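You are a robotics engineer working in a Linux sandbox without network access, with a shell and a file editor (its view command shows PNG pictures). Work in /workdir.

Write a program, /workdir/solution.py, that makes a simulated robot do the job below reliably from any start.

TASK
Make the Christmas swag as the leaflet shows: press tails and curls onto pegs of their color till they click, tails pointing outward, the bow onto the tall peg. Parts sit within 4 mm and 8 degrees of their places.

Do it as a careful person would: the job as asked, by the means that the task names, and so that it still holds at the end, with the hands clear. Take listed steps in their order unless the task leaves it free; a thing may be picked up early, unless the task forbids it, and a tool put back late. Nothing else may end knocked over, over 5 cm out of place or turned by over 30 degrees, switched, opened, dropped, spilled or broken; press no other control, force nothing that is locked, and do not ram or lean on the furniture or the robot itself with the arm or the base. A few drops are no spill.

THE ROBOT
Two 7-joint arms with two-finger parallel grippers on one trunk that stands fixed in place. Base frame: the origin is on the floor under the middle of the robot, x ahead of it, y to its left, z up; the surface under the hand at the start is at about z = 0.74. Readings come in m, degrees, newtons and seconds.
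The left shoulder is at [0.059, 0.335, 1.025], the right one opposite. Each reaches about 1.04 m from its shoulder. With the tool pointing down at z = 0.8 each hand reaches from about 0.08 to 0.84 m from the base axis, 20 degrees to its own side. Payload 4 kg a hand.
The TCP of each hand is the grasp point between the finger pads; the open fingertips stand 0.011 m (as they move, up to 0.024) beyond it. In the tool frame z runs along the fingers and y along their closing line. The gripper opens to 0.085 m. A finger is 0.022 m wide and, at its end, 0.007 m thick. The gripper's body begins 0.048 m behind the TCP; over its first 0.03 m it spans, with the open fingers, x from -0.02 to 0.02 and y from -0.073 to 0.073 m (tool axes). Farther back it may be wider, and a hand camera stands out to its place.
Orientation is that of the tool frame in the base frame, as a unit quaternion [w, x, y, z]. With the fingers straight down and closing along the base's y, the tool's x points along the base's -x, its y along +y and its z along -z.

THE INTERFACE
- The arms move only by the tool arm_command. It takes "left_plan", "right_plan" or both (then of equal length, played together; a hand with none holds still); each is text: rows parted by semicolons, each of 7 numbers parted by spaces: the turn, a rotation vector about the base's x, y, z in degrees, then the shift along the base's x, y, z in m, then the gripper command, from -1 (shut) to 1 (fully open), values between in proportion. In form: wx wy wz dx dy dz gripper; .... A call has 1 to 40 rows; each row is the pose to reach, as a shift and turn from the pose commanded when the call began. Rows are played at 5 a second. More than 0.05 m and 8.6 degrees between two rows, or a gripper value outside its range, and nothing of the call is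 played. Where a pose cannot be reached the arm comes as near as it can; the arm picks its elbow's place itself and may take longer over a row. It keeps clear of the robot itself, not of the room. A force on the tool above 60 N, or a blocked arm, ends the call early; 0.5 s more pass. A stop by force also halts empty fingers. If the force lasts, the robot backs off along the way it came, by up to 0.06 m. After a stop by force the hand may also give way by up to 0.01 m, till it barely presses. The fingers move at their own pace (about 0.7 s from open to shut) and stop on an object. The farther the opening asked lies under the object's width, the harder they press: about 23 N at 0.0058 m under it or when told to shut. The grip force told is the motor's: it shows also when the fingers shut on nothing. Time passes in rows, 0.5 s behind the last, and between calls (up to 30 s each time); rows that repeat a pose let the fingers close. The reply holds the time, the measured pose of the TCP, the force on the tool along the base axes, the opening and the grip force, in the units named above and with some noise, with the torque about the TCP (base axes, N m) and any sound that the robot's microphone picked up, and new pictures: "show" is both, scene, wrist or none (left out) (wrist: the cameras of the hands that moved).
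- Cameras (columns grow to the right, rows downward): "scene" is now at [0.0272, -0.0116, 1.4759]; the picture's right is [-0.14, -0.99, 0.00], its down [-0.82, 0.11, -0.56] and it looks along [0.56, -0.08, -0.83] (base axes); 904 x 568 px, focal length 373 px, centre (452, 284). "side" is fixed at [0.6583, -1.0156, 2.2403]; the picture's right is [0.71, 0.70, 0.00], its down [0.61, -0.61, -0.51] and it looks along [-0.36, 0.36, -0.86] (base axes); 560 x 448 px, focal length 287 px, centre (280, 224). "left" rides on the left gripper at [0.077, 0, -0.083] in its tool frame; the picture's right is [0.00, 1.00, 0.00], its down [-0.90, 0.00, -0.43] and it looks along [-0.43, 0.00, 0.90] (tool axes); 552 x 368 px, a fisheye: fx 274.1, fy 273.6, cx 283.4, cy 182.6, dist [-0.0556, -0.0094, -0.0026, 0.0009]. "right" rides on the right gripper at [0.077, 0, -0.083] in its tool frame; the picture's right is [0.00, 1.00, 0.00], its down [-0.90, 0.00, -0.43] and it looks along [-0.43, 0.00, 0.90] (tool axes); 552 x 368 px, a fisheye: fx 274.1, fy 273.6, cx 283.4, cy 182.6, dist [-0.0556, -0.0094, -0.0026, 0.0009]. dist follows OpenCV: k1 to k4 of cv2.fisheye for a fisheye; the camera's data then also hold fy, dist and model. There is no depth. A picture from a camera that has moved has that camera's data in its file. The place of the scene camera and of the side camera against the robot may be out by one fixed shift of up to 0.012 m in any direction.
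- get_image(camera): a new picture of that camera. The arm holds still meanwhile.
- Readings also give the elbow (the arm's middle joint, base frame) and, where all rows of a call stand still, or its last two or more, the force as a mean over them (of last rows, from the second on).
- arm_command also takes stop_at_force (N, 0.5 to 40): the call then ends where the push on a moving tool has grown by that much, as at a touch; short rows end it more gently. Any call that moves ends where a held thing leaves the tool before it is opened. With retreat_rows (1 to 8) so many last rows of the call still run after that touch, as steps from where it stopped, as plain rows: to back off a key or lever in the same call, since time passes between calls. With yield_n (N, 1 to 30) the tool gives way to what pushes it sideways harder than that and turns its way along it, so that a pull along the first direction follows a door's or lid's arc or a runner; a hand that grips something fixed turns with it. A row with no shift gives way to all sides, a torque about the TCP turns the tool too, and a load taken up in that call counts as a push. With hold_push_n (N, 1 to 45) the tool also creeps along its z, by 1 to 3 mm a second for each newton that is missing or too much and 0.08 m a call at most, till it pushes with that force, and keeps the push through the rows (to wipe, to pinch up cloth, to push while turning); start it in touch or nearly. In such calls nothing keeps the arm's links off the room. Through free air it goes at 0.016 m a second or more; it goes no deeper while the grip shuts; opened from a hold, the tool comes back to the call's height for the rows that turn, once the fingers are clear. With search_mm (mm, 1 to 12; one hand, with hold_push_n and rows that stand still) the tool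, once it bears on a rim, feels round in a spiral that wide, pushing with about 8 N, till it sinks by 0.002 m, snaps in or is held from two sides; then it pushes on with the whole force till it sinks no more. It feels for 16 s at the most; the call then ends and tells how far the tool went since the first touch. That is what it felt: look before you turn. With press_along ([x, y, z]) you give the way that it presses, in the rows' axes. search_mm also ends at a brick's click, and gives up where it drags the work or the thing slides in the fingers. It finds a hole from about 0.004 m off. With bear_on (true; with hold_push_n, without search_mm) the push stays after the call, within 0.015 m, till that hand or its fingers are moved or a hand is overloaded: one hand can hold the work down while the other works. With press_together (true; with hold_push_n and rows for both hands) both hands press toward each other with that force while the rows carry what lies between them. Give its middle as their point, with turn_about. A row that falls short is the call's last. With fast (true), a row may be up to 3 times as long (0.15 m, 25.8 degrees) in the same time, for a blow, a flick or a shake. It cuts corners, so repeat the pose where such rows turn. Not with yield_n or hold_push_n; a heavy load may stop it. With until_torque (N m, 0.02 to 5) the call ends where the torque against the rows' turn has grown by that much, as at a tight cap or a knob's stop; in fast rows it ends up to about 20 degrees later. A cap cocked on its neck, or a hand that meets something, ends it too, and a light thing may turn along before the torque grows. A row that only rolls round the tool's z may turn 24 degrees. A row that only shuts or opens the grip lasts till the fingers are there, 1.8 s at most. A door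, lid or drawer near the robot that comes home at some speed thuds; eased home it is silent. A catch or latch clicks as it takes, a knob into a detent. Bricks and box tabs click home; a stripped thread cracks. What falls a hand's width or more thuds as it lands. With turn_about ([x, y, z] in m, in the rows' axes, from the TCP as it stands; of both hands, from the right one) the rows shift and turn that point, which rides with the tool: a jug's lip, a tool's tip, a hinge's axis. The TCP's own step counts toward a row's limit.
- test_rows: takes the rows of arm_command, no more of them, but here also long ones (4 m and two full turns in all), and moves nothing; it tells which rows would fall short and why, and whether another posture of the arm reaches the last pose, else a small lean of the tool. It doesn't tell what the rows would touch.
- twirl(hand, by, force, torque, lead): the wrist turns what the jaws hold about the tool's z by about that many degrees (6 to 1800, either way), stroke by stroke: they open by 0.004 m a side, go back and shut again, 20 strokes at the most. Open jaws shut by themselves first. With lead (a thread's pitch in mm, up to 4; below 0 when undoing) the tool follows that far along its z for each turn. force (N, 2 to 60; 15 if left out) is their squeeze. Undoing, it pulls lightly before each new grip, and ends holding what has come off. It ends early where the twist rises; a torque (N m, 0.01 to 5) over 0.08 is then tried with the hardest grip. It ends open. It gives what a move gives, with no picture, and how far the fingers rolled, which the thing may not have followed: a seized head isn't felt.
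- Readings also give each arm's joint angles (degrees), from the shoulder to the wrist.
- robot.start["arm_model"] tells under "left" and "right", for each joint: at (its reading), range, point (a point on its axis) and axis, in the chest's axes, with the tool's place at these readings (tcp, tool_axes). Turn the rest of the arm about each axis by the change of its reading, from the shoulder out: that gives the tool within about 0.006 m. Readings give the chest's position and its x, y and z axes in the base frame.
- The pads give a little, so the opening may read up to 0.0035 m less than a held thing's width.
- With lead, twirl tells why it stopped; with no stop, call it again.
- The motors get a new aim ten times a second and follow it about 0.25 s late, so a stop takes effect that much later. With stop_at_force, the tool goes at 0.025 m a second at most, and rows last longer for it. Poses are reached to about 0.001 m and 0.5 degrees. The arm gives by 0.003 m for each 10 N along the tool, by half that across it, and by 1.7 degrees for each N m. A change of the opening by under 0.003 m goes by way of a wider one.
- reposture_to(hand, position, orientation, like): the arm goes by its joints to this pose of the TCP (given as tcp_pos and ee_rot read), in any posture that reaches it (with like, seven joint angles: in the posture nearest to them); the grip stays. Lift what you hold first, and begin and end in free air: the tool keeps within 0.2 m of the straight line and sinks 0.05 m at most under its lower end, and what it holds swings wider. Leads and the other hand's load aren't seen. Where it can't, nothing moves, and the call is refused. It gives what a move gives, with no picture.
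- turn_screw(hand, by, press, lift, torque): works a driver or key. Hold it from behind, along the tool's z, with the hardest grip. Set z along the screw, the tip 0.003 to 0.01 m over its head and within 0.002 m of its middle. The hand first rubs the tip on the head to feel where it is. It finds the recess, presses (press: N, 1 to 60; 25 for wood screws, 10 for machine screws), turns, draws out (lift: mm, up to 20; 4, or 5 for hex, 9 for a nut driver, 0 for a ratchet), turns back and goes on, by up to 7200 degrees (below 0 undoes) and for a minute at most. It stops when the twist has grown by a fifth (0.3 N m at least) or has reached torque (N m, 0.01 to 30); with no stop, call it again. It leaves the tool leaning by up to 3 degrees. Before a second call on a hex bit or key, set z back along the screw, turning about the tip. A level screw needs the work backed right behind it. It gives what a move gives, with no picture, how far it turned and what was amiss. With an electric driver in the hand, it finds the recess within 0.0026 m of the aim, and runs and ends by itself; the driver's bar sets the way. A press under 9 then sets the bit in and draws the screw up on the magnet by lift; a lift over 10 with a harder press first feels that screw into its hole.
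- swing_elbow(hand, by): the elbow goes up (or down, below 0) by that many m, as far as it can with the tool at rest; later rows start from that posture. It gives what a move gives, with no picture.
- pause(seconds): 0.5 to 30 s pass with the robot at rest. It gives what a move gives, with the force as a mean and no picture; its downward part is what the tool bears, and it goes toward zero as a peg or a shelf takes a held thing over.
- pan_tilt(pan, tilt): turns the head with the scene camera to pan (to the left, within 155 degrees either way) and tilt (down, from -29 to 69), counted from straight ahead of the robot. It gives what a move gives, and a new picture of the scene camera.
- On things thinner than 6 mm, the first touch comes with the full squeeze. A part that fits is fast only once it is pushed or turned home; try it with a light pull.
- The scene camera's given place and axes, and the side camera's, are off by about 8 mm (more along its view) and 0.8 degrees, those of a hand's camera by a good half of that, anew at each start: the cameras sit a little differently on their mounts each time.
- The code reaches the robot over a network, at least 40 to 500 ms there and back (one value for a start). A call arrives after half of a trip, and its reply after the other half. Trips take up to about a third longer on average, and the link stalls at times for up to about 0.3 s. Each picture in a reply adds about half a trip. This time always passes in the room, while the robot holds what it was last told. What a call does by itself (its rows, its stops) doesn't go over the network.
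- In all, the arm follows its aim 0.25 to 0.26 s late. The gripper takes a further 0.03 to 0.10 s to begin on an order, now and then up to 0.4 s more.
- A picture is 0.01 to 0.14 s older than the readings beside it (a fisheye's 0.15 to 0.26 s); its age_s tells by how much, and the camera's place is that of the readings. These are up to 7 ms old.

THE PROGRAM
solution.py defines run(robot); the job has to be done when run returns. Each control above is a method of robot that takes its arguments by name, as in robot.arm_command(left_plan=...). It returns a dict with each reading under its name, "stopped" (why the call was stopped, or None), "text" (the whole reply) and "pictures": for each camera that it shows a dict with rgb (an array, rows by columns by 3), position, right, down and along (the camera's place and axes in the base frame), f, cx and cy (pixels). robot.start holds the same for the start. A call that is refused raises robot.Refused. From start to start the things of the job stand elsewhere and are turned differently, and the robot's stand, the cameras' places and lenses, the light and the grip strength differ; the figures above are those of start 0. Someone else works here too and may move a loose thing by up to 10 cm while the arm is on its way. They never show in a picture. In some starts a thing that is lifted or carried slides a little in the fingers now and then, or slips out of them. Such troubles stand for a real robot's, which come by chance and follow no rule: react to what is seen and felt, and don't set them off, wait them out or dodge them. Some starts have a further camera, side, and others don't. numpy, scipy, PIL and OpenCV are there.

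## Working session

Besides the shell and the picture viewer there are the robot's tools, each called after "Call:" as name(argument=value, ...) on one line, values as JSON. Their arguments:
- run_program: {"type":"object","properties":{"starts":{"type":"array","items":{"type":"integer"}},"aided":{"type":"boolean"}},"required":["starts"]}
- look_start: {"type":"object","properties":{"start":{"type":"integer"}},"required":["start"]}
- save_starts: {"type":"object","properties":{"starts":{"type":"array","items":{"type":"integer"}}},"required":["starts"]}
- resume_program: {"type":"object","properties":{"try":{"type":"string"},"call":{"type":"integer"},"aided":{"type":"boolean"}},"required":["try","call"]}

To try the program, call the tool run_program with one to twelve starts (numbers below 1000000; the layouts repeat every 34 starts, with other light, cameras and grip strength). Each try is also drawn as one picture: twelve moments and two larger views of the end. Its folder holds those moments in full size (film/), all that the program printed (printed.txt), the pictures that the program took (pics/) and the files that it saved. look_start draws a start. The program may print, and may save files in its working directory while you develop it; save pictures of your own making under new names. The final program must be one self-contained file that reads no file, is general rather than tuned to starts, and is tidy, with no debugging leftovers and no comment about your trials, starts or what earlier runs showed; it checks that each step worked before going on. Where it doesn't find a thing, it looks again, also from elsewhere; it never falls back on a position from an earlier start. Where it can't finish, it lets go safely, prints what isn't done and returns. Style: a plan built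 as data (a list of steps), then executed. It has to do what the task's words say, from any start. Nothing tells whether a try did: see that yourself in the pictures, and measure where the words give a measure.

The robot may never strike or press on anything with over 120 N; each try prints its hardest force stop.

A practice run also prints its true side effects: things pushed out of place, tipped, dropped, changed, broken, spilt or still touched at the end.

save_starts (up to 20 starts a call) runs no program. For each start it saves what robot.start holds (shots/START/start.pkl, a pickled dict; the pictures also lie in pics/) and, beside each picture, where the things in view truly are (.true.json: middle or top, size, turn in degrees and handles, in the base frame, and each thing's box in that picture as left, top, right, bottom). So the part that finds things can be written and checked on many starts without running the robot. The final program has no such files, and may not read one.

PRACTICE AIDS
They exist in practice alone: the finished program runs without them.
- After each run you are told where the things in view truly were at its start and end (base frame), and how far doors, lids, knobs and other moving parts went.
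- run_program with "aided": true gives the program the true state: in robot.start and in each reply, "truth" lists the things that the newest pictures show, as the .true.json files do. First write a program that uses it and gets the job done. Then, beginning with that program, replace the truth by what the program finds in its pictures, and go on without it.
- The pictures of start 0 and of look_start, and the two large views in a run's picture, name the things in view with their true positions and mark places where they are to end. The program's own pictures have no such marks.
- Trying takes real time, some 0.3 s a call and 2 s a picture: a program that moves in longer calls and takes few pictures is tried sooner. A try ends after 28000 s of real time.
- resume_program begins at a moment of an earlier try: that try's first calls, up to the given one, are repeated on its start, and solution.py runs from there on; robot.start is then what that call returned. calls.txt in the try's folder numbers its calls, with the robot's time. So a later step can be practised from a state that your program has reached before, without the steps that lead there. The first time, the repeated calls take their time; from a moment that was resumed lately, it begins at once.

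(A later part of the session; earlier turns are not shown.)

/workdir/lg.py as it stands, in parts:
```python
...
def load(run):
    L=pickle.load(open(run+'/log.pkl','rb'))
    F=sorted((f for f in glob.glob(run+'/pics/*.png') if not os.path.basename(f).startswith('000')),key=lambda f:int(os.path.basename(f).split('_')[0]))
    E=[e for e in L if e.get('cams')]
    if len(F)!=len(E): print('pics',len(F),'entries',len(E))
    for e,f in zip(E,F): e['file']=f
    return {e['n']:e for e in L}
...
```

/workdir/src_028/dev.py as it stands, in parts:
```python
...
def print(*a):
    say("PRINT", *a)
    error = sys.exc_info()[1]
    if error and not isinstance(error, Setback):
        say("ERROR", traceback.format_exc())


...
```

View /workdir/v/e.png

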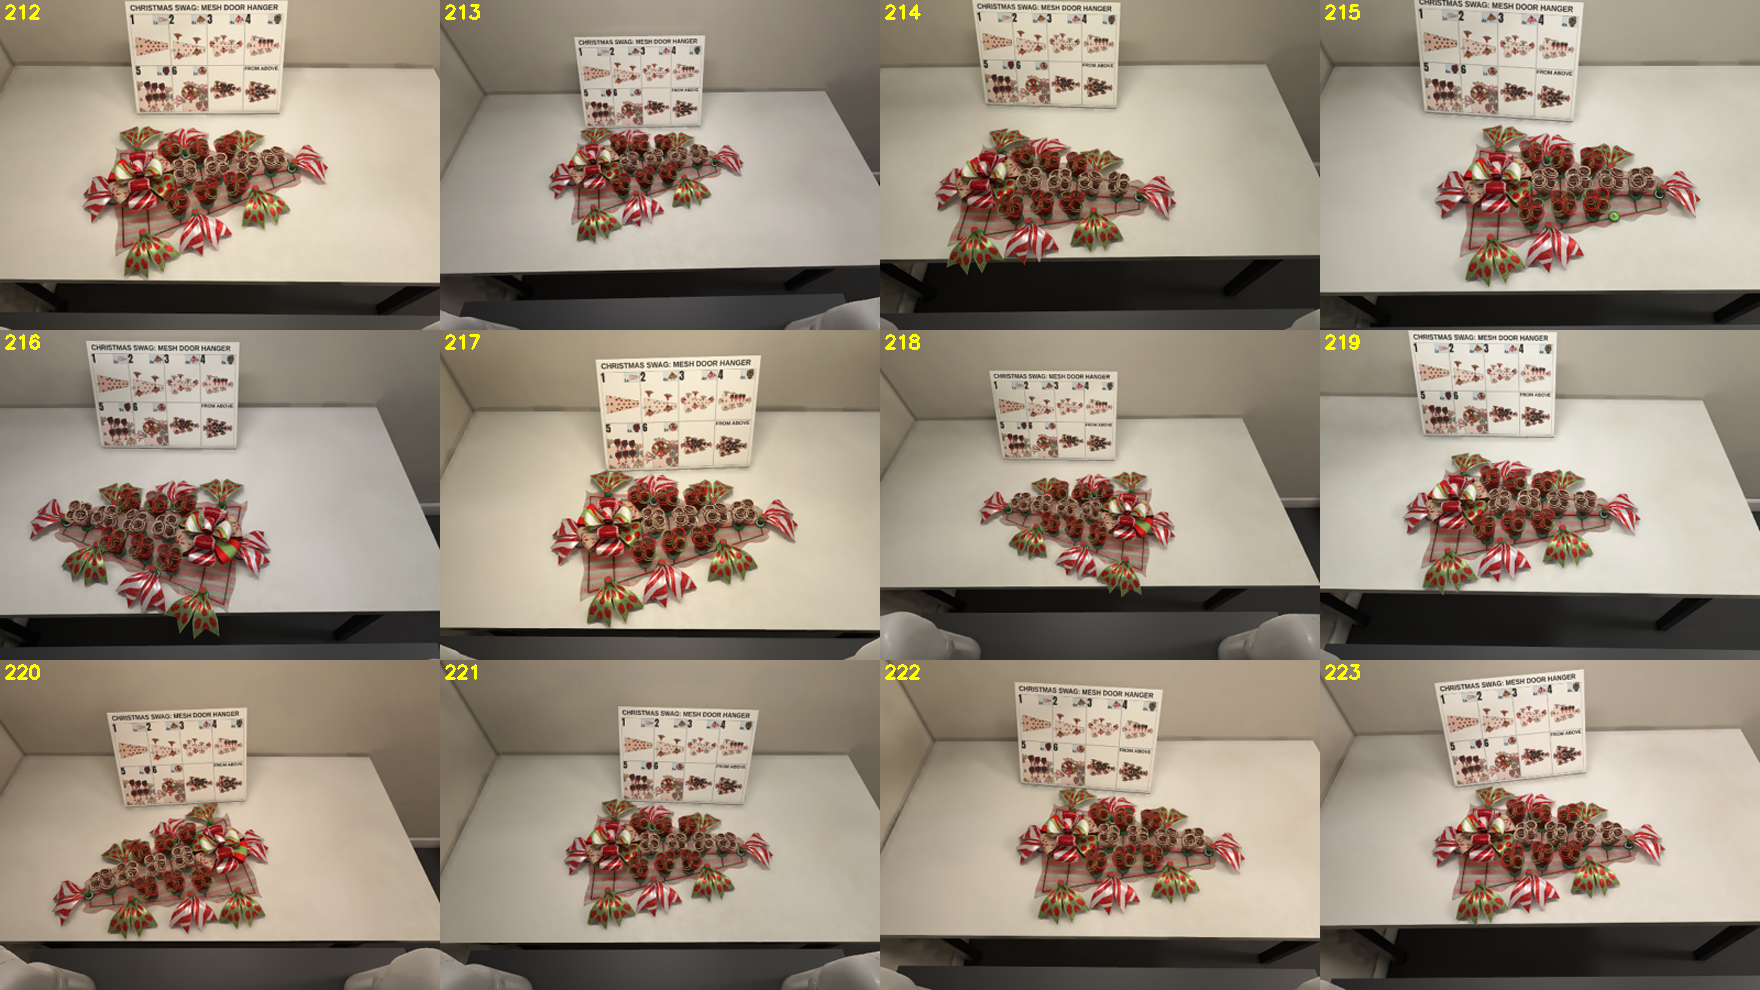

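View /workdir/runs/029_start215/film.png

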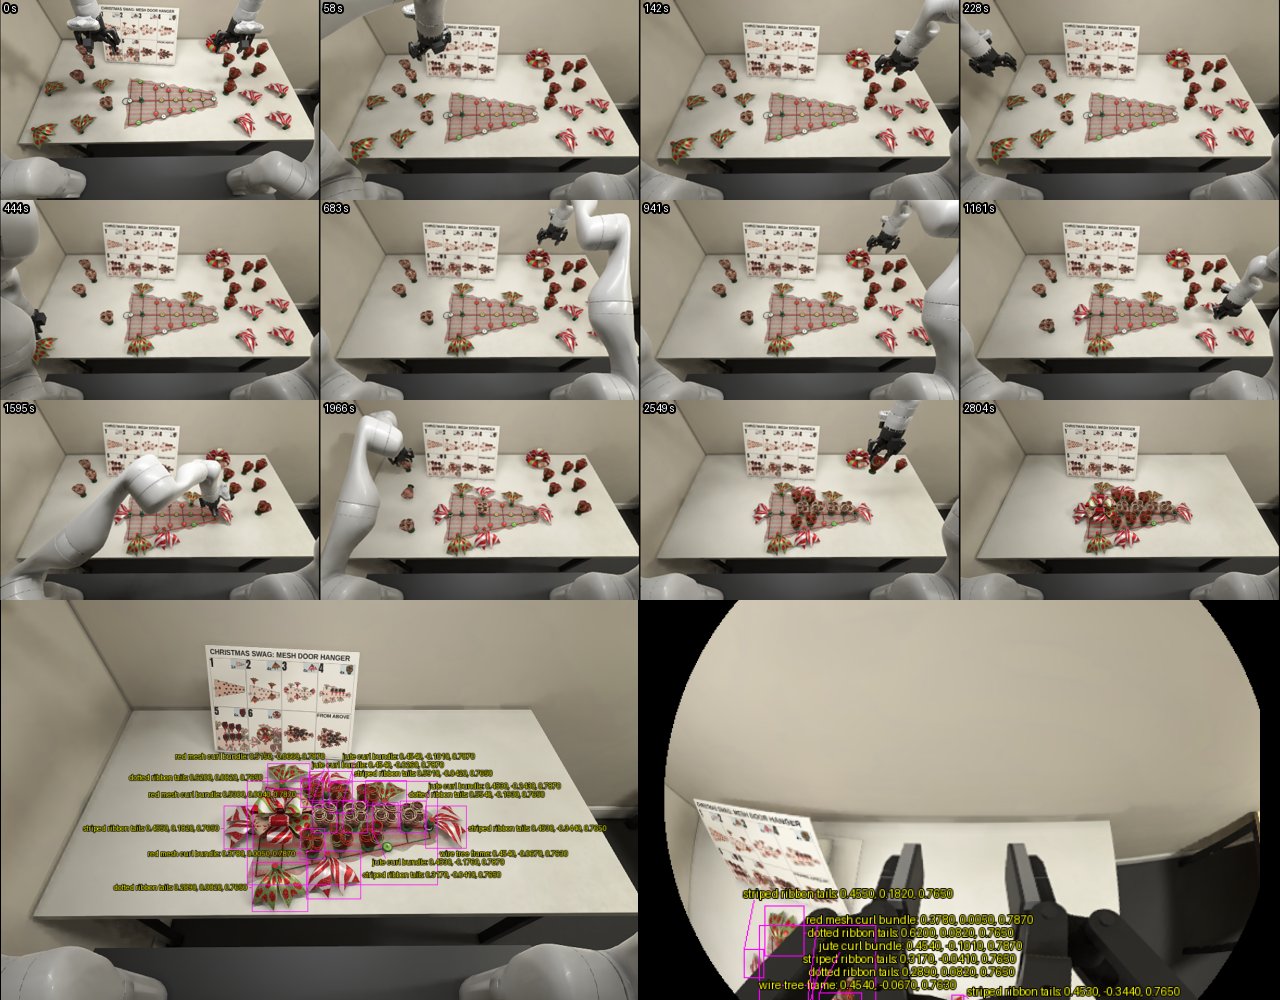

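```bash
cd /workdir && sed -n 172,240p runs/029_start215/calls.txt | tr '\n' ';'; echo; ls runs/029_start215/pics | grep png | sed -n 60,130p | tr '\n' ' '; echo; f=$(ls runs/029_start215/pics/*.json | sed -n 80p); cat $f; echo; cat mont.py
```

```text
172 424.7 s arm_command;173 428.0 s arm_command;174 429.3 s arm_command;175 431.7 s arm_command;176 433.6 s arm_command;177 435.3 s arm_command;178 438.7 s arm_command;179 441.7 s arm_command;180 442.8 s arm_command;181 444.1 s arm_command;182 449.7 s arm_command;183 451.0 s arm_command;184 454.8 s arm_command;185 457.7 s arm_command;186 460.0 s arm_command;187 461.7 s arm_command;188 463.0 s arm_command;189 465.5 s arm_command;190 467.2 s arm_command;191 470.6 s arm_command;192 473.3 s arm_command;193 474.6 s arm_command;194 480.0 s arm_command;195 481.3 s arm_command;196 485.1 s arm_command;197 488.0 s arm_command;198 490.3 s arm_command;199 491.8 s arm_command;200 493.2 s arm_command;201 495.9 s arm_command;202 497.8 s arm_command;203 499.7 s arm_command;204 501.4 s arm_command;205 504.5 s arm_command;206 507.4 s arm_command;207 509.1 s arm_command;208 510.4 s arm_command;209 513.4 s arm_command;210 514.6 s arm_command;211 518.2 s arm_command;212 519.5 s arm_command;213 522.9 s arm_command;214 524.2 s arm_command;215 527.7 s arm_command;216 529.0 s arm_command;217 532.4 s arm_command;218 533.7 s arm_command;219 537.8 s arm_command;220 539.1 s arm_command;221 543.2 s arm_command;222 545.2 s arm_command;223 546.6 s arm_command;224 550.4 s arm_command;225 551.7 s arm_command;226 555.1 s arm_command;227 556.4 s arm_command;228 560.3 s arm_command;229 562.1 s arm_command;230 565.8 s arm_command;231 567.3 s arm_command;232 568.6 s arm_command;233 573.2 s arm_command;234 574.5 s arm_command;235 578.8 s arm_command;236 581.2 s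 arm_command;237 582.5 s arm_command;238 586.5 s arm_command;239 587.9 s arm_command;240 592.2 s arm_command;
109_left.png 1100_right.png 1108_right.png 1111_right.png 1114_right.png 1119_right.png 111_left.png 1121_right.png 1124_right.png 1130_right.png 1132_right.png 1135_right.png 1138_right.png 113_left.png 1142_right.png 1150_right.png 1153_right.png 1156_right.png 1160_right.png 1162_right.png 1165_right.png 1171_right.png 1174_right.png 1177_right.png 1180_right.png 1184_right.png 118_left.png 1191_right.png 1194_right.png 1197_right.png 1202_right.png 1204_right.png 1207_right.png 1214_right.png 1216_right.png 1219_right.png 123_left.png 126_left.png 130_left.png 133_left.png 136_left.png 139_left.png 147_left.png 151_left.png 155_left.png 161_left.png 163_left.png 166_left.png 175_left.png 178_left.png 182_left.png 185_left.png 189_left.png 195_left.png 199_left.png 202_left.png 206_left.png 209_left.png 212_left.png 219_left.png 222_left.png 227_left.png 233_left.png 235_left.png 240_left.png 249_left.png 251_left.png 253_left.png 256_left.png 258_left.png 260_left.png 
{"position": [0.4757, -0.117, 0.9183], "right": [0.2615, -0.9652, -0.0003], "down": [-0.8702, -0.2359, 0.4324], "along": [-0.4174, -0.1128, -0.9017], "f": 274.1, "cx": 283.4, "cy": 182.6, "fy": 273.6, "dist": [-0.0556, -0.0094, -0.0026, 0.0009], "model": "fisheye", "age_s": 0.219}
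import sys,cv2,numpy as np,pickle
def mont(ims,cols,scale=1,out='v/a.png',labels=None):
    h=max(i.shape[0] for i in ims); w=max(i.shape[1] for i in ims)
    T=[]
    for k,i in enumerate(ims):
        t=np.zeros((h,w,3),np.uint8); t[:i.shape[0],:i.shape[1]]=i
        t=cv2.resize(t,None,fx=scale,fy=scale,interpolation=cv2.INTER_CUBIC if scale>=1 else cv2.INTER_AREA)
        if labels: cv2.putText(t,str(labels[k]),(3,14),0,0.5,(0,255,255),1)
        T.append(t)
    while len(T)%cols: T.append(T[0]*0)
    cv2.imwrite(out,np.vstack([np.hstack(T[i:i+cols]) for i in range(0,len(T),cols)]))
def pics(run):
    L=pickle.load(open(run+'/log.pkl','rb'))
    last={}
    for i,d in enumerate(L):
        last.update({k:v for k,v in d.items() if k!='pictures'}); L[i]={**last,**d}
    return [(d['tag'],c,p,d) for d in L for c,p in (d.get('pictures') or {}).items()]
```

```bash
cd /workdir && grep -n "met something\|did not close on\|^def \|^class \|    def " src/p5_job.py
```

```text
14:def peg_text(peg):
18:class Job:
19:    def __init__(self, robot):
27:    def other(self, arm):
30:    def move(self, arm, stance):
42:    def park(self, arm):
46:    def travel(self, arm, stance):
52:    def hover(self, arm, pose):
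55:    def rise(self, arm):
58:    def picture(self, arm):
61:    def look_at(self, arm, point, radius, near=None, **options):
66:    def twisted(self, arm, point, twist):
74:    def unwind(self, arm):
78:    def overview(self, pan):
83:    def find_scene(self):
94:    def calibrate(self, arm):
116:    def measure_table(self):
123:    def correct_head(self):
130:    def measure_leaflet(self):
139:    def check_frame(self, arm, view, focus=None):
150:    def seek_frame(self):
159:    def sight_peg(self, arm, peg):
172:    def digest(self, arm, view):
177:    def identify(self, arm, names, point):
184:    def arm_for(self, point):
187:    def search(self, point, height, oddity):
196:    def take_stock(self):
212:    def examine(self, part, transfer):
233:    def still_free(self, part, transfer):
242:    def picks(self, part, terrain):
246:    def seats(self, peg):
252:    def stopover(self, part, terrain, spots, rest, onward):
268:    def choose(self, part, peg):
278:        def to_peg(part):
281:        def upright(part, spots):
294:    def place_aside(self, arm, part, grip):
315:    def any_grip(self, part, *gone):
321:    def rescue(self, part):
334:    def next_part(self, peg):
353:    def pick_up(self, part, transfer):
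364:            raise Setback(f"the fingers met something by the {part.name}")
367:            raise Setback(f"the fingers did not close on the {part.name} as they should")
380:    def make_room(self):
396:            raise Setback("the fingers met something by the frame's pin")
404:    def let_go(self, arm):
409:    def set_down(self, arm, goal):
416:            raise Setback(f"the {hold.name} met something above the table")
421:    def push_home(self, arm):
432:    def press_on(self, arm, peg, seat):
437:        def goal():
440:        def look():
454:            raise Setback(f"the {hold.name} met something above its peg")
476:    def mount(self, peg):
499:    def regroup(self):
514:    def inspect(self):
533:    def withdraw(self):
537:    def carry_out(self, step):
558:def plan_for(job):
575:def run(robot):
```

```bash
cd /workdir && sed -n 205,600p src/p5_job.py; python3 - <<'E'
import glob,cv2,json,os
from mont import mont
fs=sorted(glob.glob('runs/029_start215/pics/*_left.png'),key=lambda f:int(os.path.basename(f).split('_')[0]))
fs=[f for f in fs if 160<=int(os.path.basename(f).split('_')[0])<=262]
for f in fs:
    j=json.load(open(f[:-4]+'.json')); print(os.path.basename(f),j['position'],j['along'])
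E
```

```text
            while points and scene.shortage():
                ways = [np.linalg.norm(other - point) + 0.3 * (self.arm_for(other) is not self.active)
                        for other in points]
                point = points.pop(np.argmin(ways))
                self.search(point, height, oddity)
        scene.doubts.clear()

    def examine(self, part, transfer):
        """Look at a part afresh, with the hand that will probably fetch it. Returns it as now seen, or None."""
        scene, arm, kind = self.scene, transfer.arm or self.arm_for(part.middle), part.kind
        near = arm.in_range(stances_of(part.pose @ transfer.grip.pose))[0] if transfer.arm else None
        view = self.look_at(arm, part.middle, kind.radius, near, height=max(0.24, 4 * kind.radius))
        count, doubt = len(scene.named(part.name)), len(scene.doubts)
        scene.lose(part)
        self.digest(arm, view)
        seen = scene.successor(part)
        upright = seen and scene.stands_free(seen)
        if not (upright and seen.score > kind.plain) and (seen or len(scene.named(part.name)) < count):
            scene.loose = [other for other in scene.loose if other is not seen]
            closer = self.identify(arm, [part.name], (seen or part).middle)
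            scene.admit(closer if not upright or closer and tilt(closer.pose) > 6 else seen)
            seen = scene.successor(seen or part)
        if seen:
            del scene.doubts[doubt]
            if scene.stands_free(seen):
                scene.refine(seen, view)
        return seen

    def still_free(self, part, transfer):
        """Look whether nothing new has come to lie about the place where a part is to be set down."""
        arm, known = transfer.arm, list(self.scene.loose)
        view = self.look_at(arm, Part(part.name, transfer.goal).middle, 0.12, height=0.3)
        self.digest(arm, view.without([part.bulk[::7]]))
        return all(other in known for other in self.scene.loose)

    # Choosing what to do.

    def picks(self, part, terrain):
        return [Access(arm, part.kind.grips, part.pose, terrain, True, 0.5 * (arm is not self.active))
                for arm in self.arms]

    def seats(self, peg):
        """The ways in which the arms can hold a part as it sits on the peg."""
        kind, terrain = self.scene.part_on(peg).kind, self.scene.terrain(peg)
        return [Access(arm, kind.grips, self.scene.seat(peg) @ turn(z=angle), terrain)
                for arm in self.arms for angle in kind.turns]

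    def stopover(self, part, terrain, spots, rest, onward):
        """The best transfer of a part to lie in this rest at one of the spots. Onward prices the way on from there."""
        kind, picks, best = part.kind, self.picks(part, terrain), NO_TRANSFER
        usable = [pick.arm for pick in picks if np.isfinite(pick.check().costs).any()]
        tilts = kind.rightings if tilt(part.pose) - tilt(rest) > 60 else (0,)
        releases = {angle: laid(kind, turn(y=angle) @ rest) for angle in tilts}
        for place in [spot @ turn(z=angle) for spot in spots for angle in range(0, 360, 45)]:
            first = best_transfer(picks, [Access(arm, kind.grips, place @ pose, terrain, surcharge=4 + angle / 12)
                                          for arm in usable for angle, pose in releases.items()])
            if first.cost < best.cost:
                total = first.cost + onward(Part(part.name, place @ releases[0]))
                best = first._replace(cost=total) if total < best.cost else best
            if best.cost < 9:
                break
        return best

    def choose(self, part, peg):
        """The next transfer of a part, and whether it leads to the peg.

        A part that cannot go there at once is put upright on a free spot; one that cannot be put upright
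        from where it lies is first laid somewhere better.
        """
        scene, kind, fits = self.scene, part.kind, part.name == PART_FOR[peg.colour]
        terrain, seats = scene.terrain(part), self.seats(peg if fits else scene.peg_for(part))
        spots = scene.free_spots(kind, terrain if scene.stands_free(part) else scene.terrain())

        def to_peg(part):
            return best_transfer(self.picks(part, terrain), seats)

        def upright(part, spots):
            return self.stopover(part, terrain, spots, kind.rests[0], lambda there: min(to_peg(there).cost, 12))

        ready = fits and scene.stands_free(part) and part not in scene.blockers(peg)
        best = direct = to_peg(part) if ready else NO_TRANSFER
        if best.cost > 8:
            best = min(best, upright(part, spots), key=cost_of)
        for rest in rests_of(kind, part.pose)[1:] if best.cost > 28 else ():
            best = min(best, self.stopover(part, terrain, spots[:8], rest,
                                           lambda there: upright(there, [shift(*there.middle[:2], TABLE_Z)]).cost),
                       key=cost_of)
        return best, best is direct and best.arm is not None

    def place_aside(self, arm, part, grip):
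        """Where and how to set down a part held so: upright if may be, else at rest, else as upright as it gets."""
        kind, terrain = part.kind, self.scene.terrain()
        rests = rests_of(kind, part.pose) + tipped(kind.rightings[1:], [0])
        rolls = (-38, 38) if abs(grip.pose[2, 1]) > 0.7 else (0,)  # only a roll tilts a part that is held by its ends
        swung = poses_of(grid([0], [0], [0], [0], range(-60, 61, 20), rolls)) @ np.linalg.inv(grip.pose)
        attitudes = ([(tilt(rest) / 12, rest) for rest in rests]
                     + [(12 + tilt(pose) / 6, shift(*-pose[:3, 3]) @ pose) for pose in swung])
        releases = [(cost, laid(kind, attitude)) for cost, attitude in attitudes]
        goals = [Access(arm, [grip], spot @ turn(z=angle) @ release, terrain,
                        surcharge=cost + 3 * apart(spot, part.pose))
                 for spot in self.scene.free_spots(kind, terrain) for angle in range(0, 360, 45)
                 for cost, release in releases]
        best = NO_TRANSFER
        for goal in goals:
            if goal.costs[0] < best.cost:
                best = min(best, goal.check().cheapest(), key=cost_of)
        if not best.arm:
            raise Setback(f"no place for the {part.name}")
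        return best

    def any_grip(self, part, *gone):
        """The best of all grips on a part that the fingers may find room for, were the other parts named gone."""
        terrain = self.scene.terrain(part, *gone)
        return min((Access(arm, part.kind.grips + part.kind.rescues, part.pose, terrain, picking=True)
                    .check(daring=True).cheapest() for arm in self.arms), key=cost_of)

    def rescue(self, part):
        """How to lift a part out of a tight place and put it aside, or first the nearest of those that hem it in."""
        transfer, near = self.any_grip(part), self.scene.neighbours(part)
        if near and max(self.any_grip(part, *near).cost, self.any_grip(near[0]).cost) + 6 < transfer.cost:
            self.scene.doubts.append(part.pose[:3, 3])
            part = self.examine(near[0], NO_TRANSFER)
            if not part:
                raise Setback(f"the {near[0].name} has been moved")
            transfer = self.any_grip(part)
        if transfer.cost > 80:
            raise Setback(f"no way to fetch the {part.name}")
        return part, self.place_aside(transfer.arm, part, transfer.grip)

    def next_part(self, peg):
        """The part to handle next for this peg, with its likely transfer: what is in the way, else the easiest."""
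        scene, name = self.scene, PART_FOR[peg.colour]
        for _ in range(2):
            if scene.doubts or not scene.named(name) + scene.blockers(peg):
                self.take_stock()
        if scene.blockers(peg):
            return max(scene.blockers(peg), key=lambda part: part.middle[2]), NO_TRANSFER
        if not scene.named(name):
            raise Impasse(f"no {name} is to be found")
        seats = self.seats(peg)
        if not best_transfer(seats, seats).arm:
            raise Setback("there is no room for the hand at the peg")
        options = [(part, best_transfer(self.picks(part, scene.terrain(part)), seats) if tilt(part.pose) < 20
                    else NO_TRANSFER) for part in scene.named(name)]
        return min(options, key=lambda option: option[1].cost)

    # Handling a part.

    def pick_up(self, part, transfer):
        scene, arm, grip = self.scene, transfer.arm, transfer.grip
        arm.asked, goal, free = grip.width + grip.spread, part.pose @ grip.pose, scene.stands_free(part)
        arm.spoilt = np.vstack([arm.spoilt, arm.in_range(stances_of(goal))])
        self.hover(arm, goal)
        arm.straight(shift(z=0.04) @ goal)
        pose, score, share = settle(part.name, part.pose, [scene.backed(self.picture(arm))], (0.002,))
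        if share > 0.5 and (score < 0.25 or free and (score < 0.4 or apart(pose, part.pose) > 0.007)):
            raise Setback(f"the {part.name} has been moved")
        self.fumbles += 1
        if not arm.straight(goal, 0.005, touch=6) and arm.tool[2, 3] > goal[2, 3] + 0.009:
            raise Setback(f"the fingers met something by the {part.name}")
        arm.fingers(0)
        if not -0.004 - grip.taper < arm.opening - grip.width < 0.004 + grip.taper / 4:
            raise Setback(f"the fingers did not close on the {part.name} as they should")
        view = self.picture(arm)
        scene.loose.remove(part)
        arm.hold = Hold(part.name, np.linalg.inv(view.tool) @ part.pose, arm.opening)
        arm.hold.learn(view)
        arm.straight(shift(z=0.02) @ arm.tool, 0.01)
        if not free and arm.weight() > HEAVIEST:
            arm.straight(view.tool, 0.004, touch=4)
            scene.doubts.append(part.middle)
            self.let_go(arm)
            raise Setback(f"something else came along with the {part.name}")
        arm.spoilt, self.fumbles = arm.spoilt[:-1], 0

    def make_room(self):
        """If the leaflet stands where a tail has to go, draw the frame a little away from it by one of its pins."""
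        scene, pin = self.scene, next(peg for peg in PEGS if peg.colour == "tan")
        if not scene.crowding(0.004):
            return
        self.sight_peg(self.active, pin)
        slide, terrain = shift(-min(scene.crowding(0.008), 0.033)), scene.terrain(pin)
        place = shift(*scene.seat(pin)[:3, 3])
        _, arm, grip, _ = best_transfer(*([Access(arm, PIN_GRIPS, pose, terrain, True) for arm in self.arms]
                                          for pose in (place, slide @ place)))
        if not arm:
            raise Setback("no way to grip the frame")
        arm.asked = grip.width + grip.spread
        self.hover(arm, place @ grip.pose)
        arm.straight(shift(z=0.03) @ place @ grip.pose)
        if not arm.straight(place @ grip.pose, 0.005, touch=6):
            raise Setback("the fingers met something by the frame's pin")
        arm.fingers(0)
        arm.straight(slide @ arm.tool, 0.004)
        scene.frame = slide @ scene.frame
        arm.fingers(grip.width + grip.spread)
        arm.straight(shift(z=0.035) @ arm.tool, 0.01)
        self.check_frame(arm, self.look_at(arm, scene.seat(pin)[:3, 3], 0.07, arm.stance))

    def let_go(self, arm):
        hold, arm.hold = arm.hold, None
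        arm.fingers(hold.width + RELEASE)
        arm.straight(shift(z=0.035) @ arm.tool, 0.01)

    def set_down(self, arm, goal):
        hold = arm.hold
        self.hover(arm, goal @ np.linalg.inv(hold.pose))
        hold.follow(self.picture(arm))
        goal = goal @ np.linalg.inv(hold.pose)
        if not arm.straight(shift(z=0.025) @ goal, 0.005, touch=5):
            self.scene.doubts.append(goal[:3, 3])
            raise Setback(f"the {hold.name} met something above the table")
        arm.straight(shift(z=-0.012) @ goal, 0.002, touch=2.5)
        self.scene.loose.append(Part(hold.name, arm.tool @ hold.pose))
        self.let_go(arm)

    def push_home(self, arm):
        """With the part's socket on the pin: undo any turn that it has taken in the fingers, and press."""
        hold, meant = arm.hold, arm.hold.pose
        hold.follow(self.picture(arm))
        twist = heading(np.linalg.inv(hold.pose) @ meant)
        if abs(twist) > 2:
            arm.straight(arm.tool @ hold.pose @ turn(z=twist) @ np.linalg.inv(hold.pose))
        for push in (5, 15):
            if not arm.clicked:
                arm.straight(shift(z=-0.009) @ arm.tool, 0.002, touch=push)

    def press_on(self, arm, peg, seat):
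        """Press the held part onto the peg, feeling round for the pin, until it clicks."""
        scene, hold = self.scene, arm.hold
        place, gripped = np.linalg.inv(scene.frame) @ seat, hold.pose

        def goal():
            return scene.frame @ place @ np.linalg.inv(hold.pose)

        def look():
            view = self.picture(arm)
            if not hold.follow(view) or angle_between(hold.pose[:3, 2], gripped[:3, 2]) > 18:
                raise Setback(f"the {hold.name} sits badly in the fingers")
            return self.check_frame(arm, view, peg)

        self.hover(arm, goal())
        found = look()
        # The bow hides the frame from the hand's camera, so it goes where the frame was seen last.
        if found is False or found is None and KINDS[hold.name] is not BOW:
            self.sight_peg(arm, peg)
            self.hover(arm, goal())
        if not arm.straight(shift(z=PIN_LENGTH + 0.02) @ goal(), 0.005, touch=5):
            scene.doubts.append(seat[:3, 3])
            raise Setback(f"the {hold.name} met something above its peg")
        arm.clicked = False
        try:
            for peck in PECKS:
                look()
                aim = shift(*carry(turn(z=arm.stance[3]), arm.bias + peck)) @ goal()
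                arm.straight(shift(z=PIN_LENGTH + 0.005) @ aim, 0.005, touch=6)
                arm.straight(shift(z=0.4 * PIN_LENGTH) @ aim, 0.001, touch=5)
                if not arm.clicked and arm.tool[2, 3] < aim[2, 3] + 0.65 * PIN_LENGTH:
                    self.push_home(arm)
                if arm.clicked:
                    arm.bias = arm.bias + 0.3 * peck
                    return
                arm.straight(shift(z=max(0.0, aim[2, 3] + PIN_LENGTH - arm.tool[2, 3]) + 0.006) @ arm.tool, 0.006)
        finally:
            if arm.clicked:
                scene.fill(peg)
                if arm.hold:
                    self.let_go(arm)
        scene.doubts.append(seat[:3, 3])
        raise Setback(f"the {hold.name} did not click")

    def mount(self, peg):
        """Handle one part after another until one has clicked onto the peg."""
        scene = self.scene
        for _ in range(10):
            if peg in scene.filled:
                return
            part = self.examine(*self.next_part(peg))
            if scene.doubts:
                self.take_stock()
            if part not in (scene.blockers(peg) or scene.loose):
                continue
            transfer, direct = self.choose(part, peg) if self.fumbles < 2 else (NO_TRANSFER, False)
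            if not transfer.arm:
                part, transfer = self.rescue(part)
            if direct:
                self.pick_up(part, transfer)
                self.press_on(transfer.arm, peg, transfer.goal)
            elif self.still_free(part, transfer):
                self.pick_up(part, transfer)
                self.set_down(transfer.arm, transfer.goal)
        if peg not in scene.filled:
            raise Setback("no part comes to a place from which it can be mounted")

    def regroup(self):
        """After a setback: get the hand out from between the parts, and put down what it holds."""
        arm = self.active
        if arm.hold is None and arm.asked == 0:
            self.scene.doubts.append(arm.tool[:3, 3])
            arm.fingers(arm.opening + 0.012)
        try:
            self.rise(arm)
        except Setback:
            arm.unwind()
        if arm.hold:
            part = Part(arm.hold.name, arm.tool @ arm.hold.pose)
            grip = Grip(np.linalg.inv(arm.hold.pose), arm.hold.width, 0, 0)
            self.set_down(arm, self.place_aside(arm, part, grip).goal)

    def inspect(self):
        """Look over the swag for parts that have come off or sit askew."""
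        scene, skews = self.scene, {}
        parts = {peg: scene.part_on(peg) for peg in reversed(scene.filled)}
        for target, point in [(peg, part.middle) for peg, part in parts.items()]:
            if target not in skews:
                arm = self.arm_for(point)
                view = self.look_at(arm, point, 0.1, height=0.3)
                self.check_frame(arm, view)
                for peg, part in parts.items():
                    if peg == target or peg not in skews and scene.in_view(part, view) and view.slant(part.middle) < 32:
                        skews[peg] = scene.skew_on(peg, view)
        amiss = [f"the {parts[peg].name} on {peg_text(peg)} " + ("is not seen" if skew == np.inf else "sits askew")
                 for peg, skew in skews.items() if skew > MOST_SKEW]
        amiss += ["a part was heard to pop off its peg" for arm in self.arms if arm.popped]
        if amiss:
            raise Impasse("; ".join(amiss))
        print(f"{len(skews)} parts are seen on their pegs, within {max(skews.values(), default=0):.1f} degrees.")

    def withdraw(self):
        if self.scene:
            self.park(self.active)

    def carry_out(self, step):
        """Try a step until it works, a few times at most. Returns what was wrong in the end, or None."""
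        for _ in range(step.tries):
            try:
                if self.trouble and self.scene:
                    self.regroup()
                self.trouble = None
                step.action(*step.arguments)
                break
            except (Setback, self.robot.Refused, ValueError, LookupError, cv2.error) as setback:
                self.trouble = str(setback)
                print(f"{step.what}: {self.trouble}")
                if isinstance(setback, Impasse):
                    break
        return self.trouble


Step = namedtuple("Step", "what action arguments tries vital")
MOST_FAILURES = 2


def plan_for(job):
    """The steps of the job; the parts go on in the leaflet's order."""
    return [
        *[Step(f"raise the {arm.name} hand", job.unwind, (arm,), 2, True) for arm in job.arms],
        Step("find the table, the leaflet and the frame", job.find_scene, (), 2, True),
        *[Step(f"calibrate the {arm.name} camera", job.calibrate, (arm,), 3, True) for arm in job.arms],
        Step("correct the head's camera", job.correct_head, (), 1, False),
        Step("measure the leaflet", job.measure_leaflet, (), 2, False),
        Step("measure the table", job.measure_table, (), 2, False),
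        Step("find the parts", job.take_stock, (), 3, False),
        Step("make room between the frame and the leaflet", job.make_room, (), 2, False),
        *[Step(f"press a {PART_FOR[peg.colour]} onto {peg_text(peg)}", job.mount, (peg,), 14, False) for peg in PEGS],
        Step("make sure that all parts sit as they should", job.inspect, (), 2, False),
        Step("clear the hands", job.withdraw, (), 4, False),
    ]


def run(robot):
    job = Job(robot)
    *steps, last = plan_for(job)
    undone = []
    while steps and len(undone) < MOST_FAILURES and not any(step.vital for step, _ in undone):
        step = steps.pop(0)
        if job.carry_out(step):
            undone.append((step, job.trouble))
    undone += [(step, "not tried") for step in steps]
    if job.carry_out(last):
        undone.append((last, job.trouble))
    for step, trouble in undone:
        print(f"Not done: {step.what} ({trouble})")
    print("The swag is not finished." if undone else "The swag is finished.")
161_left.png [0.2419, 0.0717, 0.9584] [0.5721, 0.1061, -0.8133]
163_left.png [0.241, 0.0712, 0.8837] [0.5726, 0.1025, -0.8133]
166_left.png [0.2424, 0.0705, 0.8571] [0.5715, 0.1079, -0.8134]
175_left.png [0.531, 0.5557, 0.9888] [-0.2036, -0.0856, -0.9753]
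178_left.png [0.519, 0.2746, 1.0383] [-0.4248, -0.0671, -0.9029]
182_left.png [0.5673, 0.5439, 0.8842] [-0.5439, 0.1968, -0.8157]
185_left.png [0.5679, 0.5413, 0.843] [-0.5453, 0.2029, -0.8133]
189_left.png [0.4694, 0.3908, 0.9593] [-0.5859, -0.0026, -0.8104]
195_left.png [0.4264, 0.3923, 0.9879] [-0.2156, -0.0013, -0.9765]
199_left.png [0.4546, 0.3941, 0.8974] [-0.428, -0.0056, -0.9038]
202_left.png [0.4534, 0.3918, 0.8558] [-0.4285, 0.0021, -0.9036]
206_left.png [0.5714, -0.1954, 0.9683] [-0.4226, 0.0672, -0.9038]
209_left.png [0.5742, -0.1992, 0.8969] [-0.4227, 0.0668, -0.9039]
212_left.png [0.5738, -0.1994, 0.8681] [-0.4299, 0.0743, -0.8998]
219_left.png [0.2725, 0.5227, 0.9888] [0.0471, -0.2112, -0.9763]
222_left.png [0.5361, 0.4092, 1.0398] [-0.1432, -0.1568, -0.9772]
227_left.png [0.2339, 0.5198, 0.8965] [0.3316, 0.269, -0.9043]
233_left.png [0.2708, 0.5223, 0.9885] [0.0462, -0.2126, -0.9761]
235_left.png [0.5333, 0.4073, 1.0401] [-0.1438, -0.159, -0.9767]
240_left.png [0.2285, 0.516, 0.9087] [0.333, 0.2717, -0.9029]
249_left.png [0.3801, 0.5969, 1.0804] [-0.1466, -0.4043, -0.9028]
251_left.png [0.4198, 0.5375, 1.08] [-0.2468, -0.3511, -0.9033]
253_left.png [0.6376, 0.5119, 1.0798] [-0.4044, -0.1411, -0.9037]
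256_left.png [0.8028, 0.476, 1.0829] [-0.1729, -0.1336, -0.9759]
258_left.png [0.7693, 0.3107, 1.0812] [-0.1989, -0.0754, -0.9771]
260_left.png [0.6401, 0.281, 1.0789] [-0.4354, 0.0435, -0.8993]
262_left.png [0.4503, 0.2806, 1.0795] [-0.2822, -0.3271, -0.9019]
```

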